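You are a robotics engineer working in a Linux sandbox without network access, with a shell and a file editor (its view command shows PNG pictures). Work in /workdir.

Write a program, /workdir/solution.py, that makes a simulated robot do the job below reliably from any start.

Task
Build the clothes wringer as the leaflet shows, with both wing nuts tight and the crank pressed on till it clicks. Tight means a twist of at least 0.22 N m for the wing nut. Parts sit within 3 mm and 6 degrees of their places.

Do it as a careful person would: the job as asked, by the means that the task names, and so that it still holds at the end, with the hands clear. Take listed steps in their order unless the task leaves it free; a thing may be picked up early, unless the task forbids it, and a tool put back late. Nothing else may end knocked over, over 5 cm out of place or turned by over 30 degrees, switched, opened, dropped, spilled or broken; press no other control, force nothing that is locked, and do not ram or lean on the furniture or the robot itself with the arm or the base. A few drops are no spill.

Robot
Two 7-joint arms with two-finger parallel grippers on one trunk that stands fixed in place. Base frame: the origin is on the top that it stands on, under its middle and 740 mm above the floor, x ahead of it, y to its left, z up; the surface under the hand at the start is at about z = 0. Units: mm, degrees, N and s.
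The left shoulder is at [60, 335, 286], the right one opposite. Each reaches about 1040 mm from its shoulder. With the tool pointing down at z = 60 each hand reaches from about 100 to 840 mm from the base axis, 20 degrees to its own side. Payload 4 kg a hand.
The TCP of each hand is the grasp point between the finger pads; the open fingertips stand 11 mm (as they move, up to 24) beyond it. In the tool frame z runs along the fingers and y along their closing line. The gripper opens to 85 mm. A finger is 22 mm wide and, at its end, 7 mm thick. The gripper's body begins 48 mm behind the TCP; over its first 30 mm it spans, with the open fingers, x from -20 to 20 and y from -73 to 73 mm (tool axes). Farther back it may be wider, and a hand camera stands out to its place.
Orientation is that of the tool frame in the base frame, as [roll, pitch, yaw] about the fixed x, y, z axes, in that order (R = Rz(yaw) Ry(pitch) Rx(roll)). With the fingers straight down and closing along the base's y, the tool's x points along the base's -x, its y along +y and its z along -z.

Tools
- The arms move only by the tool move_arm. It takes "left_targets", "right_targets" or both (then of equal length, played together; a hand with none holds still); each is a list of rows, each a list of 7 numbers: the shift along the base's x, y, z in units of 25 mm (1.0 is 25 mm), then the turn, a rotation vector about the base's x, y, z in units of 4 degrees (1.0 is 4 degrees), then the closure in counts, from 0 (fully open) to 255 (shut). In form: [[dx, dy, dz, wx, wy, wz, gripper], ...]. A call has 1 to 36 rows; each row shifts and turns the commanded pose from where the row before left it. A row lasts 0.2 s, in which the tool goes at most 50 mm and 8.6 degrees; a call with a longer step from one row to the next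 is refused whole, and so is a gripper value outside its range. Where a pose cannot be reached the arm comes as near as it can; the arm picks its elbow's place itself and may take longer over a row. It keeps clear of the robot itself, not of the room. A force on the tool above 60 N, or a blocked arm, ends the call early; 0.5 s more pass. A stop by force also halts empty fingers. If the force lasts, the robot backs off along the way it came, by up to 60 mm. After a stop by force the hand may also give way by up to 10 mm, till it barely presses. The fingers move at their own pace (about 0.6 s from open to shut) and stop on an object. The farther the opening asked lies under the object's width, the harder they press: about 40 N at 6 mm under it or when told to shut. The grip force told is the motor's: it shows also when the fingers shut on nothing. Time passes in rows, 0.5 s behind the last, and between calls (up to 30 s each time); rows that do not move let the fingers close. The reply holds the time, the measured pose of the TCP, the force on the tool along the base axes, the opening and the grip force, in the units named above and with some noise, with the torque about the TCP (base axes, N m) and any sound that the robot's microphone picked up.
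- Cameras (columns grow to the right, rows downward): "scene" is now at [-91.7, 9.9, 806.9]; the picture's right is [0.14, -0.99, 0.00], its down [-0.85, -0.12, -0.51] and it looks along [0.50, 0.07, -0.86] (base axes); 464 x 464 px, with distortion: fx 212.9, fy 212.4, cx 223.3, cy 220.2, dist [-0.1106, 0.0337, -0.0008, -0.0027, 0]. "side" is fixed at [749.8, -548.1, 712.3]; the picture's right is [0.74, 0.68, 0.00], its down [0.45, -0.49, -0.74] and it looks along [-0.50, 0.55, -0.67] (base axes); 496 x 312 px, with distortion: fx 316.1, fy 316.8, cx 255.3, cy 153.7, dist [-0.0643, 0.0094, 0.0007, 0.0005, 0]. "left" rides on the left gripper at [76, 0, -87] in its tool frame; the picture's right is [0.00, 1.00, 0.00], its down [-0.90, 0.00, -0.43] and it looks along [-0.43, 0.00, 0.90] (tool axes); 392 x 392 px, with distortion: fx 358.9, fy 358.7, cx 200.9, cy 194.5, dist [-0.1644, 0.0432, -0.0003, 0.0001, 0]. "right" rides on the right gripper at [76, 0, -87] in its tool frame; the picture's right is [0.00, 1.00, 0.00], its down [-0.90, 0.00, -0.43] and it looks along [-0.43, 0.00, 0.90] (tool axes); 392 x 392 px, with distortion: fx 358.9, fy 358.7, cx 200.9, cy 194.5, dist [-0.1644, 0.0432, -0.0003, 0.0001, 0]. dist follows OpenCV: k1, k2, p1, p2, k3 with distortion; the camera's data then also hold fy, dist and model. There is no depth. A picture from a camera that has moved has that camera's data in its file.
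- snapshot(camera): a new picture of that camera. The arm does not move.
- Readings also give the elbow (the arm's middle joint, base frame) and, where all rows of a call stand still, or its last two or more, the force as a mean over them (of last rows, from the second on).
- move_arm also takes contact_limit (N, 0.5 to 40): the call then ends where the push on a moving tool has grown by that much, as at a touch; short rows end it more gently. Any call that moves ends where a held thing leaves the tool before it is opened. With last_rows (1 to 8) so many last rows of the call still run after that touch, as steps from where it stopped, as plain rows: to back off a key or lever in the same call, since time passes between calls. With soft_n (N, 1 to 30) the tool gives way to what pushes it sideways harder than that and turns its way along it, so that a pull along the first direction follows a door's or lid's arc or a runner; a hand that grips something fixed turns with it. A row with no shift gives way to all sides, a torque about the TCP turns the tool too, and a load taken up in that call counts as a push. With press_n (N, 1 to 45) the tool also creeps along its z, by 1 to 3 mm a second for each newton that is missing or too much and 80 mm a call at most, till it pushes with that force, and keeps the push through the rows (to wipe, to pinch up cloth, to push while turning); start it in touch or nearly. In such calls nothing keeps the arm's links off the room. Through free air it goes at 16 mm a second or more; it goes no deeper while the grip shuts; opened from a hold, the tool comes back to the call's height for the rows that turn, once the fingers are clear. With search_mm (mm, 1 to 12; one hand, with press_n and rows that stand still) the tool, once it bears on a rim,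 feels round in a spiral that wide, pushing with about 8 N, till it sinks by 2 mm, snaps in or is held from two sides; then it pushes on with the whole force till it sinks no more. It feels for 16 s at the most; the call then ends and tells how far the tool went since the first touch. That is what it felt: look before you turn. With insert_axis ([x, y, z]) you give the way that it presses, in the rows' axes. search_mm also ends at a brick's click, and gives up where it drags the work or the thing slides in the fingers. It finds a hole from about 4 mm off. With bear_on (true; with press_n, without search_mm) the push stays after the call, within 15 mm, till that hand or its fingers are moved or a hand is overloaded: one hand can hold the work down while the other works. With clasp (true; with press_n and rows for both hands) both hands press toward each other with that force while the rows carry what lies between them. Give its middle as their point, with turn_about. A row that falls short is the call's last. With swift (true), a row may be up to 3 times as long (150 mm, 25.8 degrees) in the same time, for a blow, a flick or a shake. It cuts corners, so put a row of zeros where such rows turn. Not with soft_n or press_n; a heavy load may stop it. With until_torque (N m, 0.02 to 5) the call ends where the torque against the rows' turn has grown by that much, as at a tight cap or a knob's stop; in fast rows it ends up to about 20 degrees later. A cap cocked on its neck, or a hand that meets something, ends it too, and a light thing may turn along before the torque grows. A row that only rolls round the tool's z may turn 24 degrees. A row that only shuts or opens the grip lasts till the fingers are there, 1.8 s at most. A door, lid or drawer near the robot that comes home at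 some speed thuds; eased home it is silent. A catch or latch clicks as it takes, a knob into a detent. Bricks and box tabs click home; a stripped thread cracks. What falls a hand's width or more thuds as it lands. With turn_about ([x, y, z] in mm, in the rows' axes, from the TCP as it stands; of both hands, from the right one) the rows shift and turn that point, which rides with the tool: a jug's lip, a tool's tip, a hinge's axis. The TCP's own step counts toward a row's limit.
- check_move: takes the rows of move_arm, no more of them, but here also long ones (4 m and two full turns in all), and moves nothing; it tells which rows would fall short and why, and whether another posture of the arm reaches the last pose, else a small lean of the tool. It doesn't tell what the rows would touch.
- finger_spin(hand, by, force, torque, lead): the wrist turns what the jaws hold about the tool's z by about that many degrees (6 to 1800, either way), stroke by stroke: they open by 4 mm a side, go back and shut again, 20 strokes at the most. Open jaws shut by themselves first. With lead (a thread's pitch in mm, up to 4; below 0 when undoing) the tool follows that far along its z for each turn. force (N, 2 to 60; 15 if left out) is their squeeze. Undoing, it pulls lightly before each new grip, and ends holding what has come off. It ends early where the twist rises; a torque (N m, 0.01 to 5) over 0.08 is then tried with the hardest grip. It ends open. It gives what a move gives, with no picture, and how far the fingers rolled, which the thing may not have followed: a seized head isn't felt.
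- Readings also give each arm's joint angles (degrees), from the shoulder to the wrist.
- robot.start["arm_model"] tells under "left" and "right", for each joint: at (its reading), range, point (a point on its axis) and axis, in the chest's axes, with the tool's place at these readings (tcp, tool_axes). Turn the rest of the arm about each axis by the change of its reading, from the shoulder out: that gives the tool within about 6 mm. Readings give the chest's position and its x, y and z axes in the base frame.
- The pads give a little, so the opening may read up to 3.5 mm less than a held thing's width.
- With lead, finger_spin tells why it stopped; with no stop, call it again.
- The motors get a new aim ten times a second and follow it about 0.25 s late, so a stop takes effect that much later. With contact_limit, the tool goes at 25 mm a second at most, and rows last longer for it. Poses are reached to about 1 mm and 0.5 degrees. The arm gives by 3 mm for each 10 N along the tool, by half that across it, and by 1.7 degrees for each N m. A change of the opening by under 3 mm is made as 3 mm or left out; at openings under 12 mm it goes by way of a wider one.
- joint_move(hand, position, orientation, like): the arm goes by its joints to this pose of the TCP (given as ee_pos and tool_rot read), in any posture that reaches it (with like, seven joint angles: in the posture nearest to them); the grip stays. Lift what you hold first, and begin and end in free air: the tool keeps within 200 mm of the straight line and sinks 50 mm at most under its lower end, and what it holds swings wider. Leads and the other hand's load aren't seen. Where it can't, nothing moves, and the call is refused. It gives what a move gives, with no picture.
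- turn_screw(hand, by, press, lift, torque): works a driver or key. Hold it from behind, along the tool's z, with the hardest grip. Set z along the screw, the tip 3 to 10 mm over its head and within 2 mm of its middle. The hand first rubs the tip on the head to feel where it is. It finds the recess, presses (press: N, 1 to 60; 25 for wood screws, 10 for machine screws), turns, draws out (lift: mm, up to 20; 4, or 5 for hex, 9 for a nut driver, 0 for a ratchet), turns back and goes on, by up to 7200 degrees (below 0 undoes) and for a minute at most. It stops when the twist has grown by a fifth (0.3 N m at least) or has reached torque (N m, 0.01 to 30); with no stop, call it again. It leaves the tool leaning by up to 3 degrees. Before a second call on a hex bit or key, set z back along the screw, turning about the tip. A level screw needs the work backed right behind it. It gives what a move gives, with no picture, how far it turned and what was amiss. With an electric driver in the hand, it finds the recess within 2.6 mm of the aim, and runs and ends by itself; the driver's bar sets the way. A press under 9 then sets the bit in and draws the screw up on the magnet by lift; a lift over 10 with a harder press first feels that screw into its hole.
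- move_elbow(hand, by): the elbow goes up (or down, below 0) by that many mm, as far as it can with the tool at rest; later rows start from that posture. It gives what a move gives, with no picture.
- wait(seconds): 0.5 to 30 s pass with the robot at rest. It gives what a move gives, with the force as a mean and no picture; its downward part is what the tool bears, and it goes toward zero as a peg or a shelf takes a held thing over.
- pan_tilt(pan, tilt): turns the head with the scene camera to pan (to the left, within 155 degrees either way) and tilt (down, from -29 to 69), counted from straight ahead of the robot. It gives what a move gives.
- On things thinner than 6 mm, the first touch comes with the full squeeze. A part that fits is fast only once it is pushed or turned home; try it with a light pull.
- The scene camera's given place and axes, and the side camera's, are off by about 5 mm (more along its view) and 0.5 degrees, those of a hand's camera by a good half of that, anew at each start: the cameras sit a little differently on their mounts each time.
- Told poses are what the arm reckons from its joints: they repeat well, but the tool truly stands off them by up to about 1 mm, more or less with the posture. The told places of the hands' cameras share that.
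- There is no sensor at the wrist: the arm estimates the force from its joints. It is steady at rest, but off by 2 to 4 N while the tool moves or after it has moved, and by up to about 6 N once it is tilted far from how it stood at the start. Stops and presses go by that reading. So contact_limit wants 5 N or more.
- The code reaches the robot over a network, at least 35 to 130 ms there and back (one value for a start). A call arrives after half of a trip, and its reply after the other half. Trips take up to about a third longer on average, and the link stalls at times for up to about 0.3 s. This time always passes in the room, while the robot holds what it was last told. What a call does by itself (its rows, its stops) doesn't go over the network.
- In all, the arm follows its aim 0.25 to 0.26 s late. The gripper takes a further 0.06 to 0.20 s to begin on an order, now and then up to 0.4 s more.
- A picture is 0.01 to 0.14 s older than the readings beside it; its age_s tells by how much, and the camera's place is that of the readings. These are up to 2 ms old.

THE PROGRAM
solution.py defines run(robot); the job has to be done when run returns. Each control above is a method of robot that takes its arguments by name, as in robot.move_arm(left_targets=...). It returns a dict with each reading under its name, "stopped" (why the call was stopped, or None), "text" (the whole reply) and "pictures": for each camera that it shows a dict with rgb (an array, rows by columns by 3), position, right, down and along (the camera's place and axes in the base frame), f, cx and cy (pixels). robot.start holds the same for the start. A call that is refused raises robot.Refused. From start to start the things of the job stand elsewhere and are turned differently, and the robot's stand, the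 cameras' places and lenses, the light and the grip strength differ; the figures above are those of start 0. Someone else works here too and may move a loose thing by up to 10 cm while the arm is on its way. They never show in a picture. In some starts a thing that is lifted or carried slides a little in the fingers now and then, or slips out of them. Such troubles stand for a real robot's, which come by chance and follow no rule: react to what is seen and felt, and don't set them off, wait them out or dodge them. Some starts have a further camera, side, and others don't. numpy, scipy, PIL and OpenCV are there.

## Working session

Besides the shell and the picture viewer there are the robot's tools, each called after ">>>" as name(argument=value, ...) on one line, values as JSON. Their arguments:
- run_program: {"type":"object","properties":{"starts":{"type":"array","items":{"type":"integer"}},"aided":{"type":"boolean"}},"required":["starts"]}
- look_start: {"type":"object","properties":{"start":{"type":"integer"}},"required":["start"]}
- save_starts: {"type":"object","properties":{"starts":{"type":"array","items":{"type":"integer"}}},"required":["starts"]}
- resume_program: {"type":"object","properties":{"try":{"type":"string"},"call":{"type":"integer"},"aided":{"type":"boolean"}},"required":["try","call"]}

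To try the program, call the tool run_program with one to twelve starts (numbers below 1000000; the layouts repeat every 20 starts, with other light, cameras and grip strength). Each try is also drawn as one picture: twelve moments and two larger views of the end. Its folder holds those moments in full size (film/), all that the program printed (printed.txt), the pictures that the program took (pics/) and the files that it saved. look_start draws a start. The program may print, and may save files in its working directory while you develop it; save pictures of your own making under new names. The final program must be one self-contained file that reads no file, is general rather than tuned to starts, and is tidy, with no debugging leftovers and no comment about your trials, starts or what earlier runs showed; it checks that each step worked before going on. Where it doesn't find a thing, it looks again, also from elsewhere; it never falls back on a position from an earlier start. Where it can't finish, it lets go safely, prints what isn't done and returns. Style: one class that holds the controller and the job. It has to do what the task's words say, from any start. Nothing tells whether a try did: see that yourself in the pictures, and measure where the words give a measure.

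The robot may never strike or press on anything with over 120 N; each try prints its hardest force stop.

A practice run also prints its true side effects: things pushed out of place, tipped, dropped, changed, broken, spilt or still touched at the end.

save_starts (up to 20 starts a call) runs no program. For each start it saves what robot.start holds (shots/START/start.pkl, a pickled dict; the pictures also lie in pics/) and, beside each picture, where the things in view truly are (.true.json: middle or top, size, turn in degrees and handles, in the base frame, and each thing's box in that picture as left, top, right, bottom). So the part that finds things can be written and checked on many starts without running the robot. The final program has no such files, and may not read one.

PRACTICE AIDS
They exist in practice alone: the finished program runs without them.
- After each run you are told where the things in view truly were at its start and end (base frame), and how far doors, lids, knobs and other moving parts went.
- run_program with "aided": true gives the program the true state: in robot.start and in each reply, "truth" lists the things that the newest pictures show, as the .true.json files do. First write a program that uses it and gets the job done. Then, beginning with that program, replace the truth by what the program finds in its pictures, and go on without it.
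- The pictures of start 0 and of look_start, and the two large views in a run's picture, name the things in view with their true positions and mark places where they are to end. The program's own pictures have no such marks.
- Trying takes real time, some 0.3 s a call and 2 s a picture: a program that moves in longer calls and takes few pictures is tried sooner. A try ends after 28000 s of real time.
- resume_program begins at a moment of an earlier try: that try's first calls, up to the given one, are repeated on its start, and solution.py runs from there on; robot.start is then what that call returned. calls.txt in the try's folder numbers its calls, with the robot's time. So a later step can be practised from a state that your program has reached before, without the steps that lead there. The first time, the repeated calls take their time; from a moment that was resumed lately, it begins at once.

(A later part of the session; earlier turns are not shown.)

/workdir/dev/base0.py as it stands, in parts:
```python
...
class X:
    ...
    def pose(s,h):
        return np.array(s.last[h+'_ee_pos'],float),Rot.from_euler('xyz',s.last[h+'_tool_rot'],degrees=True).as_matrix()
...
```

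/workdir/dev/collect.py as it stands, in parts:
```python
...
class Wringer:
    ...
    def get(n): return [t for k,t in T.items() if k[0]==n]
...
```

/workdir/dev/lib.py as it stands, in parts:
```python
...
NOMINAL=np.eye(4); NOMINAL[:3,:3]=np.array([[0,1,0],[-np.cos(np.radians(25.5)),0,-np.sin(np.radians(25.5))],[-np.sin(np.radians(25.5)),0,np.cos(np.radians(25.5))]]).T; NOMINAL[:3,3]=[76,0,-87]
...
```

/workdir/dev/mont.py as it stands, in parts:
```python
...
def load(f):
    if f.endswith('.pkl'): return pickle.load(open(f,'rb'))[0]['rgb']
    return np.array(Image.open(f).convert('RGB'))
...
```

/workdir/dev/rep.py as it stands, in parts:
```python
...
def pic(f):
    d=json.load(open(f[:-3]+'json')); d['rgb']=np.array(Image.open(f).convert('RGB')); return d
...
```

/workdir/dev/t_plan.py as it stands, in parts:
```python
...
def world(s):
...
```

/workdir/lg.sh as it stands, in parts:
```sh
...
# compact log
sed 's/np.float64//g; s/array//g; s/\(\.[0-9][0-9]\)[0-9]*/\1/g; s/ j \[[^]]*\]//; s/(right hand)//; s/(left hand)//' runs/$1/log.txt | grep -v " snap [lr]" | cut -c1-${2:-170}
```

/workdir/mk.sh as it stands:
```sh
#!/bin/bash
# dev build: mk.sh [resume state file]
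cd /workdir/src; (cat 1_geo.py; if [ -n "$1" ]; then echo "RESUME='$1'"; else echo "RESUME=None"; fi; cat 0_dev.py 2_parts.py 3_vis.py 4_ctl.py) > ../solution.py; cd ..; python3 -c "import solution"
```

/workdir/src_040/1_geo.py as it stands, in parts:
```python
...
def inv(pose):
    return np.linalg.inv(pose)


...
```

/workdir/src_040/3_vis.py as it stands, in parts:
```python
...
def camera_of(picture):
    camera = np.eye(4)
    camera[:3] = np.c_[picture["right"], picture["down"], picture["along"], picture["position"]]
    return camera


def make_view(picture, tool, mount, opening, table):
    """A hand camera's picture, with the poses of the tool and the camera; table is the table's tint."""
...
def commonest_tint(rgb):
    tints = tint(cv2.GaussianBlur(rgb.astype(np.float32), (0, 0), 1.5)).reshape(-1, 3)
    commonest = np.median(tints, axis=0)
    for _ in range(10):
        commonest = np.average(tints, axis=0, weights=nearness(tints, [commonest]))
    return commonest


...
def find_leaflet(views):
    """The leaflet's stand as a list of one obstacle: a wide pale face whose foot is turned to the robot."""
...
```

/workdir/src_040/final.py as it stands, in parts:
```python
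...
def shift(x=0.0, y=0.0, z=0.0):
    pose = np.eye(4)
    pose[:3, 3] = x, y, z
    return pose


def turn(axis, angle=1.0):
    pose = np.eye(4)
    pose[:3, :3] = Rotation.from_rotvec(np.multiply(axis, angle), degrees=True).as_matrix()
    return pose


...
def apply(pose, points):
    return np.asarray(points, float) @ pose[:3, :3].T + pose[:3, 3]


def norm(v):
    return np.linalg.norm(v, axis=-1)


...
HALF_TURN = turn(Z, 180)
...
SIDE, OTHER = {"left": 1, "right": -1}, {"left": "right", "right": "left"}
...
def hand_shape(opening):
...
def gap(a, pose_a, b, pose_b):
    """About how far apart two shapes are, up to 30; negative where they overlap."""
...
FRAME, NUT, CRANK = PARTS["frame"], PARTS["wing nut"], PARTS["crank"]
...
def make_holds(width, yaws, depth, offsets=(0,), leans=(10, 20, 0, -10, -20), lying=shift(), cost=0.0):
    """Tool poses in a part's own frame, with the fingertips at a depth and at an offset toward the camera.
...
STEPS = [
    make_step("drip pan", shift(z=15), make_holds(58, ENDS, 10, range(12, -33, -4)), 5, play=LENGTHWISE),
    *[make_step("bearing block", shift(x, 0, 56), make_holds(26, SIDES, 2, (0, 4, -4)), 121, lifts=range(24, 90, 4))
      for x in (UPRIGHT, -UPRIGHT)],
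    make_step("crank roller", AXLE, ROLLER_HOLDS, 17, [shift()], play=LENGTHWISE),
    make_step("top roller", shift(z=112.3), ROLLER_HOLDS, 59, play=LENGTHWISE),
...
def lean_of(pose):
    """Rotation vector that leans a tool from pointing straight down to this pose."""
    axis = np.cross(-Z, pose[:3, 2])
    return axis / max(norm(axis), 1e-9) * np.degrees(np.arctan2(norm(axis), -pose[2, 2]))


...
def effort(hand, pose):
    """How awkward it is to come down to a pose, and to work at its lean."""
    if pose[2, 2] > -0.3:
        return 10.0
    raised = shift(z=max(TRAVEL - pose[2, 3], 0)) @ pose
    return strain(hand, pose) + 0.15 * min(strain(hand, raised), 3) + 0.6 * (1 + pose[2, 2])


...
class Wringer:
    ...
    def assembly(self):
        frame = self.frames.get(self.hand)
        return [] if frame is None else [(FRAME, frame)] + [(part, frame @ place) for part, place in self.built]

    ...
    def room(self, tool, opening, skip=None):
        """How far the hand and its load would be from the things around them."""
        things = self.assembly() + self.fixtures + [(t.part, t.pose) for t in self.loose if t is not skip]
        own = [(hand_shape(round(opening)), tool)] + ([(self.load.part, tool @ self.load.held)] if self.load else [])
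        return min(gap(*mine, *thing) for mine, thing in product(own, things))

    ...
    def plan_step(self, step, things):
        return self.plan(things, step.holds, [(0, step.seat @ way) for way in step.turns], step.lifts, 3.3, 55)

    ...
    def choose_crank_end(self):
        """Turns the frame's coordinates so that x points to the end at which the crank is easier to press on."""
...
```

>>> resume_program(try="040_start507", call=901, aided=true)

```text
start 507: the program crashed; ended at 2345 s after 150 calls; force stops 0; side effects: none; picture: runs/042_start507/film.png
truly, at the start (base frame, mm): wringer frame middle [371.0, 28.0, 101.0], turned -85.0 degrees; drip pan middle [330.0, 243.0, 15.0], turned 0.0 degrees; bearing block middle [237.0, -255.0, 15.0], turned -90.0 degrees; pressure block middle [351.0, -234.0, 18.0], turned 29.0 degrees; bearing block middle [299.0, -255.0, 15.0], turned -90.0 degrees; pressure block middle [446.0, -270.0, 18.0], turned -142.0 degrees; crank roller middle [330.0, 391.0, 24.0], turned -90.0 degrees; top roller middle [315.0, 321.0, 24.0], turned -90.0 degrees; leaf spring middle [330.0, -319.0, 13.0], turned 0.0 degrees; top bar middle [330.0, -401.0, 12.0], turned 0.0 degrees; wing nut middle [227.0, 110.0, 16.0], turned 0.0 degrees; wing nut middle [227.0, 38.0, 16.0], turned 0.0 degrees; wringer crank middle [228.0, -59.0, 17.0], turned 0.0 degrees; wringer leaflet middle [585.0, -270.0, 133.0], turned -90.0 degrees; wringer tray middle [330.0, -335.0, 7.0], turned -90.0 degrees; crank tray middle [227.0, 10.0, 8.0], turned -90.0 degrees
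truly, at the end (base frame, mm): wringer frame middle [371.0, 28.0, 101.0], turned -85.0 degrees; drip pan middle [371.0, 27.0, 26.0], turned 95.0 degrees; pressure block middle [362.0, 123.0, 132.0], turned -85.0 degrees; bearing block middle [362.0, 123.0, 56.0], turned -84.0 degrees; crank roller middle [368.0, 46.0, 73.0], turned 5.0 degrees; top roller middle [370.0, 30.0, 112.0], turned 6.0 degrees; leaf spring middle [371.0, 30.0, 154.0], turned 95.0 degrees; top bar middle [371.0, 29.0, 174.0], turned 95.0 degrees; wing nut middle [397.0, -65.0, 193.0], turned -70.0 degrees; wing nut middle [344.0, 120.0, 193.0], turned 23.0 degrees; wringer crank middle [359.0, 191.0, 49.0], turned 5.0 degrees; roller tray middle [330.0, 315.0, 7.0], turned -90.0 degrees; crank tray middle [227.0, 10.0, 8.0], turned -90.0 degrees
Traceback (most recent call last):
  File "solution.py", line 1809, in run
    raise SystemError('practice build: not to be kept')
SystemError: practice build: not to be kept
```

```bash
cd /workdir && cp src_040/final.py solution.py; grep -v " snap [lr]" runs/042_start507/log.txt | sed 's/np.float64//g; s/array//g; s/ j \[[^]]*\]//' | awk '/SEATED|HUNG|TROUBLE|HANG/{print; p=0; next} / o 2[34]\./{print; p=2; next} p>0{print; p--}' | sed 's/ T \[[^]]*\]//; s/\(\.[0-9][0-9]\)[0-9]*/\1/g' | cut -c1-130
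```

```text
SEATED crank 3 True 3.6 [-3.49 -0.7 0.14 53.9 -0.8 0.27] [0.8 0.91] TRUE [337.0, 185.0, 59.0] y-175.0 t90 d[0.54 -13.13 -5.15]
HANG -4.43 53.89 -1.5
#920 t2046/56 3 r [316.1 203.3 63.5] [179.8 0. 95.5] F [-0.47 -0.16 0.54] o 24.1 17.9
#921 t2048/61 5 r [320.6 204.7 57.5] [179.9 0.6 95.5] F [-3.2 -7.8 1.6] o 23.8 18.4
#922 t2050/66 5 r [326.5 207.7 51. ] [180. 1. 95.5] F [-4.7 -11.1 0.5] o 23.8 17.1
#923 t2051/70 4 r [331.2 210.1 47.3] [-179.7 1.1 95.5] F [-5.5 -10.9 0.5] o 23.8 17.6
#924 t2052/75 5 r [337.7 212.3 43.9] [-179.6 0.9 95.7] F [-8.2 -8.2 -0.1] o 23.8 17.5
#925 t2054/80 5 r [348.2 214.4 45.1] [-179.6 0.6 95.6] F [-8.3 -4. -1.8] o 23.8 18.1
#926 t2056/84 4 r [358.5 215.1 44.9] [-179.9 0.2 95.6] F [-5.4 0. -1.7] o 23.8 18.6
#927 t2057/87 3 r [359.1 213.6 47.4] [179.9 -0.2 95.5] F [-1.1 2.9 -1.3] o 24.1 18.1
#928 t2058/90 3 r [357.4 212.9 44.8] [179.8 -0.1 95.7] F [0.5 1.9 -0.8] o 23.8 18.3
#929 t2059/93 3 r [357.4 211.9 46.7] [179.8 -0.1 95.1] F [-0.16 0.65 -1.54] o 35.3 0.1
#930 t2061/94 7 r [357.4 211.8 72.3] [179.8 -0.1 95.2] F [-0.6 0.4 0.4] o 35.3 0.0
SEATED crank 3 True 2.0 [-1.69 0.81 0.6 -5.51 -0.55 -0.82] [0.84 0.92] TRUE [357.0, 189.0, 49.0] y5.0 t90 d[70.52 25.54 -22.43]
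HANG -2.37 -5.51 -2.90
#948 t2111/148 3 r [357.6 209.8 44.6] [179.8 0. 95.7] F [-0.26 -0.76 -0.49] o 23.8 18.4
#949 t2112/151 3 r [357.5 210. 44.6] [179.9 0.1 95.7] F [1.9 -3.6 0. ] o 23.8 18.2
#950 t2113/154 2 r [357.3 210.2 44.6] [179.9 0.4 95.6] F [2.5 -5.9 0.7] o 23.8 18.3
#951 t2114/157 2 r [355.9 211.3 44.3] [179.9 0.6 95. ] F [2.3 -7. 2.3] o 24.1 18.1
#952 t2116/162 3 r [356. 211.3 44.2] [179.9 0.6 95. ] F [-0.65 0.4 -0.75] o 35.3 0.1
#953 t2117/166 6 r [352.8 216.2 68.5] [179.9 0.1 95.5] F [-0.8 0.2 -0.6] o 35.3 0.0
SEATED crank 3 True 1.1 [-0.58 0.67 0.7 -8.63 -0.09 0.78] [0.8 0.92] TRUE [358.0, 190.0, 49.0] y5.0 t90 d[71.2 23.82 -20.91]
HANG -1.31 -8.62 3.99
#971 t2167/219 3 r [361. 210.6 44.7] [179.9 0. 95.7] F [0.39 -0.08 1.89] o 23.8 18.4
#972 t2169/224 5 r [353.6 210. 42.5] [-179.6 0. 95.1] F [5.3 0.3 0.5] o 24.1 18.6
#973 t2170/227 3 r [350.1 209.9 42.7] [-179.5 0.3 95.1] F [4.7 -2.6 -0.3] o 23.8 17.6
#974 t2171/230 2 r [348.8 210. 43.4] [-179.4 0.5 95.2] F [3.9 -3.1 -1.9] o 23.8 17.5
#975 t2173/233 3 r [348.6 209.8 43.8] [-179.3 0.6 95.2] F [-0.07 0.19 -0.79] o 34.6 0.0
#976 t2175/235 6 r [346.9 213.8 72.9] [-179.8 0.1 95.2] F [-1. 0.8 -1.2] o 34.6 0.1
SEATED crank 3 True 1.1 [-0.73 0.82 -0.14 10.11 -0.26 0.35] [0.76 0.91] TRUE [351.0, 190.0, 49.0] y-174.0 t90 d[1.47 -23.73 -19.54
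HANG -1.33 10.10 4.09
#994 t2225/292 3 r [345.2 210.3 44.4] [-179.8 0. 95.4] F [-0.82 1.08 0.24] o 23.8 19.0
#995 t2226/296 2 r [345.9 210.5 44.3] [-179.7 0.1 95.4] F [-3.9 -1.7 1.3] o 23.8 19.1
#996 t2227/299 3 r [348.6 211.2 43.7] [-179.6 0.2 95.5] F [-5.9 -2.4 1.1] o 23.8 18.5
#997 t2228/302 2 r [349.5 211.2 43.6] [-179.6 0.2 95.6] F [-6.6 -2. 0. ] o 23.8 18.8
#998 t2229/305 2 r [349.6 211.3 43.6] [-179.6 0.2 95.5] F [-6.2 -1.6 -1. ] o 23.8 18.4
#999 t2231/309 3 r [349.5 211.2 43.5] [-179.6 0.2 95.6] F [-1.53 0.37 -0.06] o 34.6 0.1
#1000 t2233/311 6 r [354. 212.1 71. ] [179.9 0.3 95.1] F [-0.4 0.3 -0.9] o 34.6 0.0
SEATED crank 3 True 0.8 [-0.28 -0.76 -0.15 8.79 -0.44 -0.25] [0.77 0.92] TRUE [353.0, 190.0, 49.0] y-175.0 t90 d[1. -23.32 -20.03]
HANG -1.29 8.79 -2.94
#1018 t2279/361 3 r [347.7 209.5 44.1] [179.8 0. 95.7] F [-0.52 -0.39 -0.55] o 23.8 19.0
#1019 t2281/365 5 r [352.5 210. 42.5] [179.9 0.4 95.4] F [-5.1 -3.5 -0.7] o 23.8 18.3
#1020 t2282/369 3 r [359.1 211.3 42. ] [180. 0.5 95.4] F [-3.9 -3.4 -3.1] o 23.8 18.0
#1021 t2283/373 2 r [360. 211.8 44.1] [179.9 0.3 95.2] F [-1.4 -2.2 -4.1] o 23.8 17.7
#1022 t2285/377 3 r [359.8 211.7 44.3] [179.9 0.5 95.2] F [-1.16 0.18 -0.88] o 34.6 0.0
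#1023 t2286/378 6 r [360.1 214.3 73.6] [179.9 0. 95.2] F [-0.8 -0.3 0.1] o 34.6 0.0
SEATED crank 3 True 1.0 [0.31 -0.27 0.87 -12.26 -0.02 0.22] [0.8 0.92] TRUE [360.0, 191.0, 49.0] y5.0 t90 d[70.97 24.84 -19.62]
HANG -0.46 -12.25 -6.86
#1041 t2333/428 3 r [364.5 212. 45.1] [-180. 0. 95.3] F [-1.69 -0.41 -0.27] o 23.8 18.0
#1042 t2334/431 2 r [364.2 212. 45.1] [180. -0.1 95.4] F [2. 1.1 -0.6] o 23.8 18.4
#1043 t2335/434 3 r [362. 211.8 44.7] [179.9 -0.2 95.3] F [3.8 1. -0.2] o 23.8 18.2
#1044 t2336/437 2 r [361.1 211.9 44.3] [179.9 -0.1 95.3] F [4. 0. -0.3] o 23.8 18.5
#1045 t2337/440 2 r [360.2 211.9 44.1] [179.9 -0.1 95.3] F [4.4 0.6 -0.4] o 23.8 18.4
#1046 t2339/443 3 r [360.3 211.9 43.9] [-180. 0. 95.2] F [-0.13 0.26 -0.34] o 35.3 0.0
#1047 t2341/445 6 r [356.8 212. 69.5] [179.9 -0.1 95.2] F [-0.5 0.2 -1. ] o 35.3 0.1
TROUBLE it does not turn down
```

```bash
cd /workdir; grep -n "turn(X, side \* roll)\|for roll in" src_036/2_parts.py src_035/2_parts.py | cut -c1-200; grep -h "^HANG\|SEATED crank 3" runs/03[0-9]*/log.txt runs/02[5-9]*/log.txt 2>/dev/null | wc -l; for d in runs/0[23][0-9]*/; do if [ -f $d/log.txt ] && grep -q "SEATED crank" $d/log.txt; then echo -n "$(basename $d): "; grep "SEATED crank" $d/log.txt | sed 's/.*True [0-9.]* \[//; s/\].*//' | awk '{printf "%s ", $4}'; echo; fi; done | tail -50
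```

```text
src_036/2_parts.py:243:    "crank": ([hold for roll in range(-60, 61, 30) for hold in make_pinches(24, (12, 0, 0), turn(X, roll)[:3, 2])]
src_036/2_parts.py:261:              [turn(X, side * roll) for roll in (60, 56, 52, 46, 40) for side in (1, -1)], axis=X,
src_035/2_parts.py:243:    "crank": ([hold for roll in range(-60, 61, 30) for hold in make_pinches(24, (12, 0, 0), turn(X, roll)[:3, 2])]
src_035/2_parts.py:261:              [turn(X, side * roll) for roll in (60, 56, 52, 46, 40) for side in (1, -1)], axis=X,
268
023_start26: True 
023_start3: True 
023_start9: True 
026_start9: [-0.04 [2.29 [0.36 [0.41 [0. [0.54 [1.08 [1.78 [0.17 [-1.04 [0.36 [-0.01 [-0.02 [0.72 [0.19 
027_start20: True [-1.53 [-1.87 [0.43 [-3.11 [-3.32 [-1.54 [-1.81 [-2.39 [-3.42 [-1.69 
027_start24: True 
027_start30: True [-0.62 [0.26 [-0.1 [0.05 [-0.06 
027_start32: True 
027_start36: True 
027_start38: True 
027_start45: True 
027_start66: True 
030_start40: True 
030_start43: False False False True 
030_start47: True 
030_start51: True 
030_start52: True 
030_start53: False False True 
030_start59: True [0.82 [0.39 [0.91 [0.16 [-0.95 [1.55 [0.9 [-1.2 [-0.1 [0.57 
030_start62: True [0.58 [1.77 [0.63 [1.78 [0.61 [1.7 [0.5 [1.78 [-0.39 [1.83 
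031_start68: -1.37 
032_start80: 0.03 False False False 
032_start81: -3.71 False False False False False False False 
032_start83: 2.65 103.01 70.56 38.98 13.22 -0.32 
032_start84: -0.48 85.14 51.93 20.42 -1.6 
032_start86: -3.85 False False False False False False False 
032_start87: 0.1 False False False False 
032_start89: 3 3 0.83 False False False False False False False 
032_start90: 0.08 False False 
032_start92: -0.27 False False False False False 
032_start93: 2.07 False 88.86 56.67 24.18 2.17 -0.16 
032_start96: 1.21 False False False False False False False 85.17 53.54 41.34 9.7 -2.31 -2.81 -2.86 -3.11 -2.44 -3.16 -2.99 -3.04 -2.8 -2.76 
032_start98: -3.87 104.77 72.69 40.17 17.21 0.79 
034_start87: 52.3 6.72 6.35 5.84 6.36 6.71 5.87 5.43 5.9 5.86 6.04 6.12 5.43 5.94 5.6 5.47 5.49 5.98 5.69 5.51 6.48 5.53 5.96 6.31 5.67 4.68 5.85 6.12 6.13 5.59 5.46 6.04 
035_start200: -2.42 46.14 0.72 
035_start201: -0.31 56.06 5.94 7.36 5.93 6.33 6.1 6.74 5.9 6.33 6.53 6.02 6.6 6.66 6.96 6.6 5.86 5.8 5.46 5.79 5.81 5.9 5.45 5.97 5.59 6.54 6.8 6.99 6.64 5.32 5.88 5.58 5.85 
035_start202: 2.23 47.96 0.5 
035_start203: 2.67 52.56 6.2 6.53 6.16 6.43 6.4 6.07 4.93 5.24 4.89 4.77 4.53 4.56 4.57 4.07 4.22 3.42 
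035_start205: -0.64 False 56.29 7.65 7.91 7.85 7.68 7.24 8.08 7.38 6.95 7.43 8.3 8.09 8.3 8.04 8.19 8.38 7.76 7.29 7.79 6.95 7.84 7.8 7.83 7.67 7.73 8.04 8.42 8.47 7.72 6.96 8.15 7.31 
035_start206: -0.32 53.17 6.56 6.09 6.01 5.46 5.54 5.66 5.57 5.55 5.7 6.12 6.18 5.2 5.1 5.44 5.41 4.69 5.14 5.47 4.59 4.83 5.21 5.04 4.76 5.33 4.68 5.07 4.68 4.15 4.24 4.45 4.53 
035_start208: 2.28 55.22 0.04 
035_start209: 0.52 54.29 6.97 8.24 9.22 8.19 7.04 6.13 6.63 6.75 7.25 7.13 6.99 6.86 5.92 6.02 6.04 6.34 5.78 5.38 5.39 5.57 5.58 5.58 5.53 6.43 5.29 5.91 6.15 4.72 5.33 4.91 5.25 
035_start210: 0.76 54.76 8.28 10.25 10.4 8.47 8.39 8.34 8.14 8.49 8.82 8.19 7.88 8.67 8.48 8.47 7.65 8.21 8.79 8.19 7.69 8.23 7.83 8.35 8.66 8.4 8.54 7.19 7.49 8.08 7.99 7.46 
035_start212: -1.76 46.34 1.32 
035_start213: -0.38 49.13 3.26 
035_start217: 2.29 52.05 1.43 
038_start400: -0.27 
038_start402: -0.5 False 44.78 -3.25 
039_start401: -2.53 
039_start409: 0.77 
```

```bash
cd /workdir
sed -n 1,25p dev/t_plan.py | cut -c1-220; sed -n 1,6p dev/lib.py | cut -c1-200; cat > dev/t_roll.py <<'EOF'
import sys; A=sys.argv[1:]
exec(open('/workdir/dev/t_plan.py').read().split("if __name__")[0])
st=STEPS[-1]
for s in map(int,A):
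    o=[]
    for roll in (69,56,47.5,25):
        st.turns=[turn(X,sd*roll) for sd in (1,-1)]
        w=world(s); w.choose_crank_end(); w.loose=[t for t in w.loose if t.name=='crank']; w.built=[(t.part,t.seat) for t in STEPS[:-1]]
        p=w.plan_step(st,w.loose)
        o.append(f'{roll}: '+('%s %.2f e%.2f r%.0f'%(p.hand[0],p.cost,effort(p.hand,w.frames[p.hand]@p.place@p.hold.tool),w.room(w.frames[p.hand]@p.place@p.hold.tool,12,p.thing)) if p else '-'))
    print(s,' | '.join(o),flush=True)
EOF
./mk.sh; export OMP_NUM_THREADS=1; (python3 dev/t_roll.py 0 1 2 3 4 5 6 7 8 9 > /tmp/a.txt 2>&1 & python3 dev/t_roll.py 10 11 12 13 14 15 16 17 18 19 > /tmp/b.txt 2>&1; wait); cat /tmp/a.txt /tmp/b.txt; cp src_040/final.py solution.py
```

```text
import sys,glob,json,time
src=open('/workdir/solution.py').read(); exec(src)
OUT=[]
def log(*a): OUT.append(a)
def world(s):
    T={}
    for f in glob.glob(f'/workdir/shots/{s}/**/*.true.json',recursive=True):
        d=json.load(open(f)); d=d if isinstance(d,list) else d.get('things',d)
        for t in d: T[t['name'],tuple(t['centre'])]=t
    w=Wringer.__new__(Wringer); w.hand='left'; w.load=None; w.built=[]; w.loose=[]; w.shunned=[]; w.fixtures=list(ROBOT); w.berths={}; w.laid=[]
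    for t in T.values():
        n=t['name'].replace('wringer ','')
        if n=='frame': w.frames={h:true_pose(t) for h in SIDE}
        elif n=='leaflet': w.fixtures.append((LEAFLET,shift(t['centre'][0]-96,t['centre'][1])))
        elif n in PARTS: w.loose.append(make_thing(n,true_pose(t))); w.berths[n]=shift(*true_pose(t)[:2,3],4)@turn(Z,heading(true_pose(t)[:3,0]))
    return w
def chain(w,st,thing):
    """plans till it can be fitted"""
    out=[]; w.laid=[]
    for k in range(4):
        p=w.plan_step(st,[thing])
        if p: out.append(f"{p.hand[0]}{p.cost:.1f}"); w.hand=p.hand; break
        p=w.plan_laying_out(thing)
        if not p: out.append('NONE'); break
        P=w.frames['left']@p.place
import sys,pickle,json,glob,os,time
sys.path.insert(0,'/workdir/dev')
from mont import mont
import re
_src=''.join(open(f'/workdir/src/{f}').read() for f in ('1_geo.py','0_dev.py','2_parts.py','3_vis.py'))
exec(_src)
0 69: - | 56: l 0.94 e0.13 r3 | 47.5: l 0.30 e0.18 r8 | 25: l 0.49 e0.38 r8
1 69: - | 56: l 1.22 e0.35 r3 | 47.5: - | 25: -
2 69: - | 56: r 1.08 e0.22 r3 | 47.5: r 0.87 e0.71 r8 | 25: -
3 69: - | 56: r 1.17 e0.31 r3 | 47.5: r 1.69 e1.53 r8 | 25: -
4 69: - | 56: l 1.21 e0.39 r3 | 47.5: r 1.02 e0.59 r8 | 25: l 1.24 e1.12 r8
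5 69: - | 56: r 1.24 e0.39 r3 | 47.5: - | 25: -
6 69: - | 56: r 1.29 e0.43 r3 | 47.5: - | 25: -
7 69: - | 56: r 1.12 e0.23 r3 | 47.5: r 1.14 e0.95 r8 | 25: -
8 69: - | 56: r 1.40 e0.50 r3 | 47.5: - | 25: l 1.60 e1.49 r8
9 69: - | 56: r 1.64 e0.55 r3 | 47.5: - | 25: -
10 69: - | 56: r 1.57 e0.40 r3 | 47.5: - | 25: -
11 69: - | 56: r 1.40 e0.31 r3 | 47.5: - | 25: l 1.51 e1.40 r8
12 69: - | 56: l 0.93 e0.12 r3 | 47.5: l 0.29 e0.17 r8 | 25: l 0.48 e0.36 r8
13 69: - | 56: r 1.22 e0.37 r3 | 47.5: r 1.63 e1.47 r8 | 25: -
14 69: - | 56: r 1.06 e0.17 r3 | 47.5: r 0.46 e0.27 r8 | 25: -
15 69: - | 56: r 1.04 e0.15 r3 | 47.5: r 0.56 e0.37 r8 | 25: -
16 69: - | 56: r 1.11 e0.14 r3 | 47.5: r 0.65 e0.38 r8 | 25: -
17 69: - | 56: r 1.14 e0.17 r3 | 47.5: l 0.81 e0.70 r8 | 25: -
18 69: - | 56: r 1.08 e0.19 r3 | 47.5: r 0.75 e0.56 r8 | 25: -
19 69: - | 56: r 1.05 e0.16 r3 | 47.5: r 0.43 e0.24 r8 | 25: r 1.73 e1.54 r8
```

```bash
cd /workdir && cat > dev/t_roll2.py <<'EOF'
import sys; A=sys.argv[1:]
exec(open('/workdir/dev/t_plan.py').read().split("if __name__")[0])
st=STEPS[-1]; st.turns=[turn(X,sd*46) for sd in (1,-1)]
def holds(d): return [make_holds(9,[180+90*sd],-5,leans=[0],lying=shift(20.6,0,-24.6)@turn(X,sd*(90+d)))[0] for sd in (1,-1)]
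if A[0]=='0':
    for d in (-10,-5,0,5,10):
        h=holds(d)[0]; print(d,'finger gap',[round(gap(hand_shape(o),h.tool,CRANK,shift()),1) for o in (15,20)], 'lean at seat',[round(norm(lean_of(t@h.tool))) for t in st.turns])
for s in map(int,A):
    o=[]
    for d in (0,-4,-7,-10,4,7,10):
        st.holds=holds(d)
        w=world(s); w.choose_crank_end(); w.loose=[t for t in w.loose if t.name=='crank']; w.built=[(t.part,t.seat) for t in STEPS[:-1]]
        p=w.plan_step(st,w.loose)
        if p: o.append(f'{d}: '+('%s %.2f e%.2f r%.1f'%(p.hand[0],p.cost,effort(p.hand,w.frames[p.hand]@p.place@p.hold.tool),w.room(w.frames[p.hand]@p.place@p.hold.tool,12,p.thing))))
    print(s,' | '.join(o),flush=True)
EOF
./mk.sh; export OMP_NUM_THREADS=1; (python3 dev/t_roll2.py 0 1 3 5 6 > /tmp/a.txt 2>&1 & python3 dev/t_roll2.py 7 8 9 10 11 > /tmp/b.txt 2>&1; wait); cat /tmp/a.txt /tmp/b.txt; cp src_040/final.py solution.py
```

```text
-10 finger gap [np.float64(1.4), np.float64(1.3)] lean at seat [126, 34]
-5 finger gap [np.float64(1.7), np.float64(1.6)] lean at seat [131, 39]
0 finger gap [np.float64(1.7), np.float64(1.6)] lean at seat [136, 44]
5 finger gap [np.float64(1.7), np.float64(1.6)] lean at seat [141, 49]
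10 finger gap [np.float64(1.4), np.float64(1.3)] lean at seat [146, 54]
0 0: l 0.31 e0.19 r7.8 | -4: l 0.34 e0.16 r6.6 | -7: l 0.46 e0.14 r5.2 | -10: l 2.34 e0.13 r0.8 | 4: l 0.34 e0.22 r7.8 | 7: l 0.37 e0.25 r7.8 | 10: l 0.41 e0.28 r7.8
1 -10: l 2.59 e0.35 r0.8
3 0: r 2.26 e2.11 r7.8 | -4: r 1.07 e0.86 r6.6 | -7: r 0.69 e0.35 r5.2 | -10: r 2.49 e0.30 r0.8
5 -7: r 2.30 e0.44 r1.1 | -10: r 2.58 e0.38 r0.8
6 -10: r 2.70 e0.42 r0.8
7 0: r 1.52 e1.33 r7.8 | -4: r 0.79 e0.55 r6.6 | -7: r 0.69 e0.32 r5.2 | -10: r 2.40 e0.21 r0.8
8 -10: r 2.76 e0.49 r0.8
9 -10: r 3.18 e0.55 r0.8
10 -7: l 1.64 e1.22 r4.8
11 -4: r 1.81 e1.29 r6.6 | -7: r 1.28 e0.55 r5.2 | -10: r 2.92 e0.28 r0.8
```

```bash
cd /workdir && cat > dev/t_roll3.py <<'EOF'
import sys; A=sys.argv[1:]
exec(open('/workdir/dev/t_plan.py').read().split("if __name__")[0])
st=STEPS[-1]
def holds(d): return [make_holds(9,[180+90*sd],-5,leans=[0],lying=shift(20.6,0,-24.6)@turn(X,sd*(90+d)))[0] for sd in (1,-1)]
for s in map(int,A):
    w=world(s); w.loose=[t for t in w.loose if t.name=='crank']; w.built=[(t.part,t.seat) for t in STEPS[:-1]]; F=w.frames['left']; cr=w.loose[0]
    res={}
    for roll,d in ((46,0),(46,-4),(46,-7),(46,-8.5),(48,-7),(49,-6.5),(56,0)):
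        o=[]
        for e,end in enumerate((F,F@HALF_TURN)):
            w.frames={h:end for h in SIDE}
            for sd in (1,-1):
                for k,h in enumerate(holds(d)):
                    t=end@st.seat@turn(X,sd*roll)@h.tool
                    if t[2,2]<-.3:
                        for hand in SIDE:
                            a,b=effort(hand,t),effort(hand,cr.pose@h.tool)
                            if a<3 and b<3: o.append((round(float(a),2),round(float(b),2),hand[0],e,k,round(float(w.room(t,12,cr)),1)))
        print(s,roll,d,sorted(o)[:3],flush=True)
EOF
./mk.sh; export OMP_NUM_THREADS=1; (python3 dev/t_roll3.py 1 5 6 > /tmp/a.txt 2>&1 & python3 dev/t_roll3.py 8 9 > /tmp/b.txt 2>&1; wait); cat /tmp/a.txt /tmp/b.txt; cp src_040/final.py solution.py
```

```text
1 46 0 [(0.6, 0.1, 'l', 1, 1, -41.9), (1.2, 0.04, 'r', 1, 1, -41.9)]
1 46 -4 [(0.48, 0.12, 'l', 1, 1, -24.8), (1.02, 0.05, 'r', 1, 1, -24.8)]
1 46 -7 [(0.41, 0.15, 'l', 1, 1, -9.9), (0.8, 0.1, 'r', 1, 1, -9.9)]
1 46 -8.5 [(0.37, 0.16, 'l', 1, 1, -2.5), (0.71, 0.16, 'r', 1, 1, -2.5)]
1 48 -7 [(0.37, 0.15, 'l', 1, 1, -0.1), (0.69, 0.1, 'r', 1, 1, -0.1)]
1 49 -6.5 [(0.36, 0.14, 'l', 1, 1, 1.4), (0.67, 0.09, 'r', 1, 1, 1.4)]
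1 56 0 [(0.35, 0.1, 'l', 1, 1, 2.7), (0.66, 0.04, 'r', 1, 1, 2.7)]
5 46 0 [(0.67, 0.04, 'r', 0, 1, -34.5), (1.08, 0.07, 'l', 0, 1, -34.5)]
5 46 -4 [(0.53, 0.04, 'r', 0, 1, -13.8), (0.79, 0.08, 'l', 0, 1, -13.8)]
5 46 -7 [(0.44, 0.06, 'r', 0, 1, 1.1), (0.64, 0.1, 'l', 0, 1, 1.1)]
5 46 -8.5 [(0.41, 0.08, 'r', 0, 1, 3.6), (0.58, 0.11, 'l', 0, 1, 3.6)]
5 48 -7 [(0.4, 0.06, 'r', 0, 1, 3.2), (0.57, 0.1, 'l', 0, 1, 3.2)]
5 49 -6.5 [(0.39, 0.06, 'r', 0, 1, 2.3), (0.55, 0.09, 'l', 0, 1, 2.3)]
5 56 0 [(0.39, 0.04, 'r', 0, 1, 2.7), (0.54, 0.07, 'l', 0, 1, 2.7)]
6 46 0 [(0.7, 0.04, 'r', 0, 1, -36.4), (1.1, 0.05, 'l', 0, 1, -36.4)]
6 46 -4 [(0.56, 0.05, 'r', 0, 1, -15.9), (0.84, 0.05, 'l', 0, 1, -15.9)]
6 46 -7 [(0.48, 0.08, 'r', 0, 1, -0.5), (0.69, 0.08, 'l', 0, 1, -0.5)]
6 46 -8.5 [(0.45, 0.11, 'r', 0, 1, 3.6), (0.63, 0.11, 'l', 0, 1, 3.6), (2.32, 0.11, 'r', 1, 1, 3.6)]
6 48 -7 [(0.44, 0.08, 'r', 0, 1, 3.2), (0.62, 0.08, 'l', 0, 1, 3.2), (2.07, 0.08, 'r', 1, 1, 3.2)]
6 49 -6.5 [(0.43, 0.07, 'r', 0, 1, 2.3), (0.6, 0.07, 'l', 0, 1, 2.3), (1.81, 0.07, 'r', 1, 1, 2.3)]
6 56 0 [(0.43, 0.04, 'r', 0, 1, 2.7), (0.59, 0.05, 'l', 0, 1, 2.7), (1.75, 0.04, 'r', 1, 1, 2.7)]
8 46 0 [(0.77, 0.08, 'r', 0, 1, -43.1), (1.51, 0.04, 'l', 0, 1, -43.1)]
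8 46 -4 [(0.63, 0.1, 'r', 0, 1, -23.8), (1.29, 0.05, 'l', 0, 1, -23.8)]
8 46 -7 [(0.55, 0.12, 'r', 0, 1, -8.8), (1.16, 0.09, 'l', 0, 1, -8.8), (2.99, 0.12, 'r', 1, 1, 5.2)]
8 46 -8.5 [(0.52, 0.14, 'r', 0, 1, -1.7), (1.11, 0.14, 'l', 0, 1, -1.7), (1.77, 0.14, 'r', 1, 1, 3.6)]
8 48 -7 [(0.51, 0.12, 'r', 0, 1, 0.5), (1.1, 0.09, 'l', 0, 1, 0.5), (1.56, 0.12, 'r', 1, 1, 3.2)]
8 49 -6.5 [(0.5, 0.11, 'r', 0, 1, 2.0), (1.08, 0.08, 'l', 0, 1, 2.0), (1.35, 0.11, 'r', 1, 1, 2.3)]
8 56 0 [(0.5, 0.08, 'r', 0, 1, 2.7), (1.08, 0.04, 'l', 0, 1, 2.7), (1.3, 0.08, 'r', 1, 1, 2.7)]
9 46 0 [(0.76, 0.27, 'r', 0, 1, -36.0)]
9 46 -4 [(0.66, 0.36, 'r', 0, 1, -15.4)]
9 46 -7 [(0.6, 0.44, 'r', 0, 1, -0.3), (1.55, 0.15, 'l', 1, 1, -15.9)]
9 46 -8.5 [(0.57, 0.49, 'r', 0, 1, 3.6), (0.92, 0.23, 'l', 1, 1, -11.6), (1.41, 0.23, 'l', 0, 1, 3.6)]
9 48 -7 [(0.56, 0.44, 'r', 0, 1, 3.2), (0.82, 0.15, 'l', 1, 1, -10.5), (1.39, 0.15, 'l', 0, 1, 3.2)]
9 49 -6.5 [(0.56, 0.43, 'r', 0, 1, 2.3), (0.72, 0.13, 'l', 1, 1, -8.4), (1.37, 0.13, 'l', 0, 1, 2.3)]
9 56 0 [(0.55, 0.27, 'r', 0, 1, 2.7), (0.69, 0.04, 'l', 1, 1, -7.8), (1.36, 0.04, 'l', 0, 1, 2.7)]
```

```bash
cd /workdir && cat > dev/t_roll4.py <<'EOF'
import sys; A=sys.argv[1:]
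exec(open('/workdir/dev/t_plan.py').read().split("if __name__")[0])
st=STEPS[-1]
def holds(d): return [make_holds(9,[180+90*sd],-5,leans=[0],lying=shift(20.6,0,-24.6)@turn(X,sd*(90+d)))[0] for sd in (1,-1)]
for s,e in ((1,1),(8,0),(9,0),(6,0)):
    w=world(s); w.built=[(t.part,t.seat) for t in STEPS[:-1]]; F=w.frames['left']; end=(F,F@HALF_TURN)[e]; w.frames={h:end for h in SIDE}
    for roll,d in ((49,-7),(56,0),(58,0)):
        t=min((end@st.seat@turn(X,sd*roll)@holds(d)[1].tool for sd in (1,-1)),key=lambda t:t[2,2])
        print(s,roll,d,t[:3,3].round(),apply(t,[0,0,-310]).round(),'asm',[round(float(gap(hand_shape(12),t,*x)),1) for x in w.assembly()][::3],'fix',[round(float(gap(hand_shape(12),t,*x)),1) for x in w.fixtures],w.fixtures[-1][1][:2,3])
EOF
./mk.sh; OMP_NUM_THREADS=1 python3 dev/t_roll4.py; cp src_040/final.py solution.py; grep -h "PLAN crank\|PLAN.* crank \|CRANK END\|ENDS" runs/035_start201/log.txt runs/039_start401/log.txt runs/035_start208/log.txt runs/035_start209/log.txt runs/039_start409/log.txt | cut -c1-200 | grep -v roller; grep -h -i "leaflet" runs/035_start201/log.txt runs/039_start401/log.txt | head -3 | cut -c1-200
```

```text
1 49 -7 [384.  -8.  73.] [555.  25. 330.] asm [4.5, 30.0, 18.9, 13.8] fix [30.0, 30.0, 30.0, 30.0, 3.8] [ 442. -166.]
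1 56 0 [386.  -8.  75.] [556.  25. 332.] asm [5.2, 30.0, 18.5, 13.8] fix [30.0, 30.0, 30.0, 30.0, 3.3] [ 442. -166.]
1 58 0 [386.  -8.  76.] [547.  23. 339.] asm [5.1, 30.0, 17.5, 13.8] fix [30.0, 30.0, 30.0, 30.0, 12.1] [ 442. -166.]
8 49 -7 [ 381. -147.   73.] [ 553. -123.  330.] asm [4.5, 30.0, 18.9, 13.8] fix [30.0, 30.0, 30.0, 30.0, 3.7] [ 441. -287.]
8 56 0 [ 383. -147.   75.] [ 555. -123.  332.] asm [5.2, 30.0, 18.5, 13.8] fix [30.0, 30.0, 30.0, 30.0, 4.0] [ 441. -287.]
8 58 0 [ 383. -147.   76.] [ 545. -124.  339.] asm [5.1, 30.0, 17.5, 13.8] fix [30.0, 30.0, 30.0, 30.0, 12.7] [ 441. -287.]
9 49 -7 [ 374. -201.   73.] [ 545. -171.  330.] asm [4.5, 30.0, 18.9, 13.8] fix [30.0, 30.0, 30.0, 30.0, 12.1] [ 445. -304.]
9 56 0 [ 376. -201.   75.] [ 547. -171.  332.] asm [5.2, 30.0, 18.5, 13.8] fix [30.0, 30.0, 30.0, 30.0, 11.6] [ 445. -304.]
9 58 0 [ 376. -201.   76.] [ 537. -173.  339.] asm [5.1, 30.0, 17.5, 13.8] fix [30.0, 30.0, 30.0, 30.0, 23.5] [ 445. -304.]
6 49 -7 [369. -94.  73.] [542. -79. 330.] asm [4.5, 30.0, 18.9, 13.8] fix [30.0, 30.0, 30.0, 30.0, 11.4] [ 442. -219.]
6 56 0 [371. -93.  75.] [544. -78. 332.] asm [5.2, 30.0, 18.5, 13.8] fix [30.0, 30.0, 30.0, 30.0, 10.9] [ 442. -219.]
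6 58 0 [371. -94.  76.] [535. -79. 339.] asm [5.1, 30.0, 17.5, 13.8] fix [30.0, 30.0, 30.0, 30.0, 22.9] [ 442. -219.]
```

```bash
cd /workdir && grep -n "log(" src/4_ctl.py | cut -c1-150 | head -30; for s in 201 208 205 209 210 206 203 200; do echo -n "$s: "; grep -n "snap\b" runs/035_start$s/log.txt | grep -i "heard" | head -1 | cut -c1-140; done; grep -i "^PLAN\|^END\|^LOOK\|^SURVEY" runs/035_start201/log.txt | tail -3 | cut -c1-250
```

```text
219:        log('calibrate', found, [round(agreement(v, s, p, o), 2) for v, _, s, p, o in scene(found)], six_of(unpack(found)[1]))  #DEV
244:            log('FRAME MOVED', six_of(inv(self.frames[self.hand]) @ frame))  #DEV
282:                    log('found', new.name, new.pose[:3, 3], round(heading(new.pose[:3, 0])), new.pose[2, :3], round(getattr(new, 'score', 0), 2)) 
285:        log('unsure', wanted, [(t['name'], t['centre'], t['yaw'], t['tilt']) for t in self.robot.seen.values() if t['name'].replace('wringer ', ''
304:        log('inspect', thing.name, *((found.pose[:3, 3], round(heading(found.pose[:3, 0])), found.pose[2, :3], found.odd, found.shown, truly(self,
365:            log('plan', things[0].name, 'None', len(options))  #DEV
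368:        log('plan', things[0].name, round(cost, 2), hand, round(taking(i, h), 2), putting(p, h), places[p][0], 'lean', lean_of(things[i].pose @ ho
434:        log('near', thing.pose[:3, 3] - before[:3, 3], thing.pose[:3, 3], np.degrees(np.arcsin(thing.pose[2, :3].clip(-1, 1))), round(fits, 2), tr
482:        log('held', six_of(held @ hold.tool), 'seen', six_of(self.load.seen @ hold.tool), round(agreement(view, part, pose, others), 2), round(agr
495:        log('watch', 'SLID' * (load.seen is seen), round(slid, 2), round(before, 2), round(after, 2), truly(self, None, view.tool @ load.held))  #
525:        log('PASS', self.gripping(), self.reading("opening"), six_of(inv(pose @ hold.tool) @ self.tool()), self.reading("contact_force"))  #DEV
548:        log('aside', six_of(frame @ place), lean_of(tool(place)))  #DEV
561:        log('frame', six_of(inv(self.frames[self.hand]) @ frame), [round(agreement(v, FRAME, frame, others), 2) for v in views])  #DEV
568:            log('guide', six_of(inv(self.frames[self.hand]) @ frame))  #DEV
603:            log('POKE', step.name, poke, round(left - plan.lift, 2))  #DEV
622:        log('SEATED', step.name, len(views), all(shown > step.proof), round(off, 1), six_of(inv(frame @ step.seat) @ pose), shown, truly(self, ste
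692:                log('TWIST', push, loaded, self.twist())  #DEV
741:            log('HANG', out, rolled, angles[-1])  #DEV
805:                log('TROUBLE', name, trouble, '' if isinstance(trouble, RuntimeError) else __import__('traceback').format_exc())  #DEV
201: 1214:#988 t2112/3115 5 l [389.4 -3.2 75.9] [-178.9 -33.3 -168.5] F [6.37 -17.41 -4.61] T [0.2 0.06 -0.18] o 9.0 37.8 j [25 54 -11 77 -15 74 
208: 1077:#876 t1887/2785 5 r [278.4 134.2 76. ] [-178.7 -33.3 8.6] F [2.89 22.6 -6.49] T [-0.44 0.11 -0.14] o 9.2 33.7 j [96 42 20 109 45 27 -11
205: 1497:#1160 t2331/3357 5 r [375. -28.3 75.6] [-179.1 -34.1 177.8] F [3.44 -18.5 -3.35] T [0.38 0.58 -0.36] o 9.2 28.7 j [23 55 -16 78 -6 77 1
209: 1405:#1153 t2254/3212 5 r [373.8 -197.5 75.1] [-179.2 -34. -170.5] F [2.71 -20.35 -0.83] T [0.59 0.29 -0.03] o 9.1 28.7 j [2 51 -27 92 12 75
210: 1298:#1042 t2048/3010 5 r [358. -151.3 75.3] [-179.2 -33.8 -179.2] F [1.23 -13.73 1.98] T [0.11 -0.15 -0.02] o 8.8 33.7 j [13 48 -13 94 -3 7
206: 1194:#971 t2045/2982 5 r [371.1 -90.2 75.1] [-178.5 -34.7 -175.4] F [1.04 -18.39 4. ] T [0.28 0.12 0.29] o 9.1 38.7 j [21 52 -12 83 -4 78 15
203: 1054:#865 t1834/2725 5 r [328.7 189.4 75.4] [-178.2 -37.4 -6.7] F [3.89 22.3 -6.63] T [0.15 0.29 0.15] o 9.3 39.9 j [93 52 21 87 31 43 -110]
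200: 1020:#840 t1734/2585 5 l [530.9 123.3 69.8] [-179. -44. -93.6] F [15.36 -4.78 -4.83] T [0.09 0.11 0.39] o 9.1 31.8 j [-12 51 -17 100 -47 44 
plan wing nut 0.45 right 0.1 (np.float64(0.009512094401351874), 0) 0 lean [10.72 2.85 -0. ] [9.47 -3.21 0. ] w 40 -90 -109
plan crank 2.05 left 0.04 (np.float64(1.49069505467606), 0) 0 lean [-6.13 6.83 0. ] [-6.64 33.35 0. ] w 9 0 11
END 3880.0
```

```bash
cd /workdir && cat > dev/t_leaf.py <<'EOF'
exec(open('/workdir/dev/rep.py').read())
for run in sorted(glob.glob('/workdir/runs/035_start*')+glob.glob('/workdir/runs/036_start*')+glob.glob('/workdir/runs/040_start*')):
    s=int(run.split('start')[-1])%20
    T=[t for f in glob.glob(f'/workdir/shots/{s}/**/*.true.json',recursive=True) for t in (lambda d: d if isinstance(d,list) else d.get('things',d))(json.load(open(f))) if 'leaflet' in t['name']][0]
    fs=sorted([f for f in glob.glob(run+'/pics/*.png') if not f.split('/')[-1].startswith('000')],key=lambda f:int(f.split('/')[-1].split('_')[0]))[:5]
    tb={}; vs=[]
    for f in fs:
        h=f.split('_')[-1][:-4]; p=pic(f); tb.setdefault(h,commonest_tint(p['rgb'])); vs.append(make_view(p,camera_of(p)@inv(NOMINAL),NOMINAL,85,tb[h]))
    L=find_leaflet(vs); print(run[-12:],(L[0][1][:2,3]-[T['centre'][0]-96,T['centre'][1]]) if L else None,T.get('size'),end='; ',flush=True)
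EOF
OMP_NUM_THREADS=1 python3 dev/t_leaf.py
```

```text
035_start200 [-7. -4.] [420.0, 193.0, 265.0]; 035_start201 [-2. -6.] [420.0, 193.0, 265.0]; 035_start202 [-6.  3.] [420.0, 193.0, 265.0]; 035_start203 [ 1. -8.] [420.0, 193.0, 265.0]; 035_start205 [-1. -5.] [420.0, 193.0, 265.0]; 035_start206 [-2. -5.] [420.0, 193.0, 265.0]; 035_start208 [-5. -1.] [420.0, 193.0, 265.0]; 035_start209 [-9. -4.] [420.0, 193.0, 265.0]; 035_start210 [1. 0.] [420.0, 193.0, 265.0]; 035_start212 [ -1. -11.] [420.0, 193.0, 265.0]; 035_start213 [-2.  0.] [420.0, 193.0, 265.0]; 035_start217 [-2.  7.] [420.0, 193.0, 265.0]; 036_start301 [-2. -2.] [420.0, 193.0, 265.0]; 036_start304 [3. 1.] [420.0, 193.0, 265.0]; 036_start305 [-5. -1.] [420.0, 193.0, 265.0]; 036_start307 [-1. 10.] [420.0, 193.0, 265.0]; 036_start309 [3. 8.] [420.0, 193.0, 265.0]; 036_start310 [-3. -4.] [420.0, 193.0, 265.0]; 036_start311 [-2. -1.] [420.0, 193.0, 265.0]; 036_start314 [0. 7.] [420.0, 193.0, 265.0]; 036_start315 [ 0. 12.] [420.0, 193.0, 265.0]; 036_start316 [-1.  4.] [420.0, 193.0, 265.0]; 036_start318 [ 3. 14.] [420.0, 193.0, 265.0]; 036_start319 [-5.  6.] [420.0, 193.0, 265.0]; 040_start500 [-3.  4.] [420.0, 193.0, 265.0]; 040_start507 [-1. 10.] [420.0, 193.0, 265.0]; 
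```

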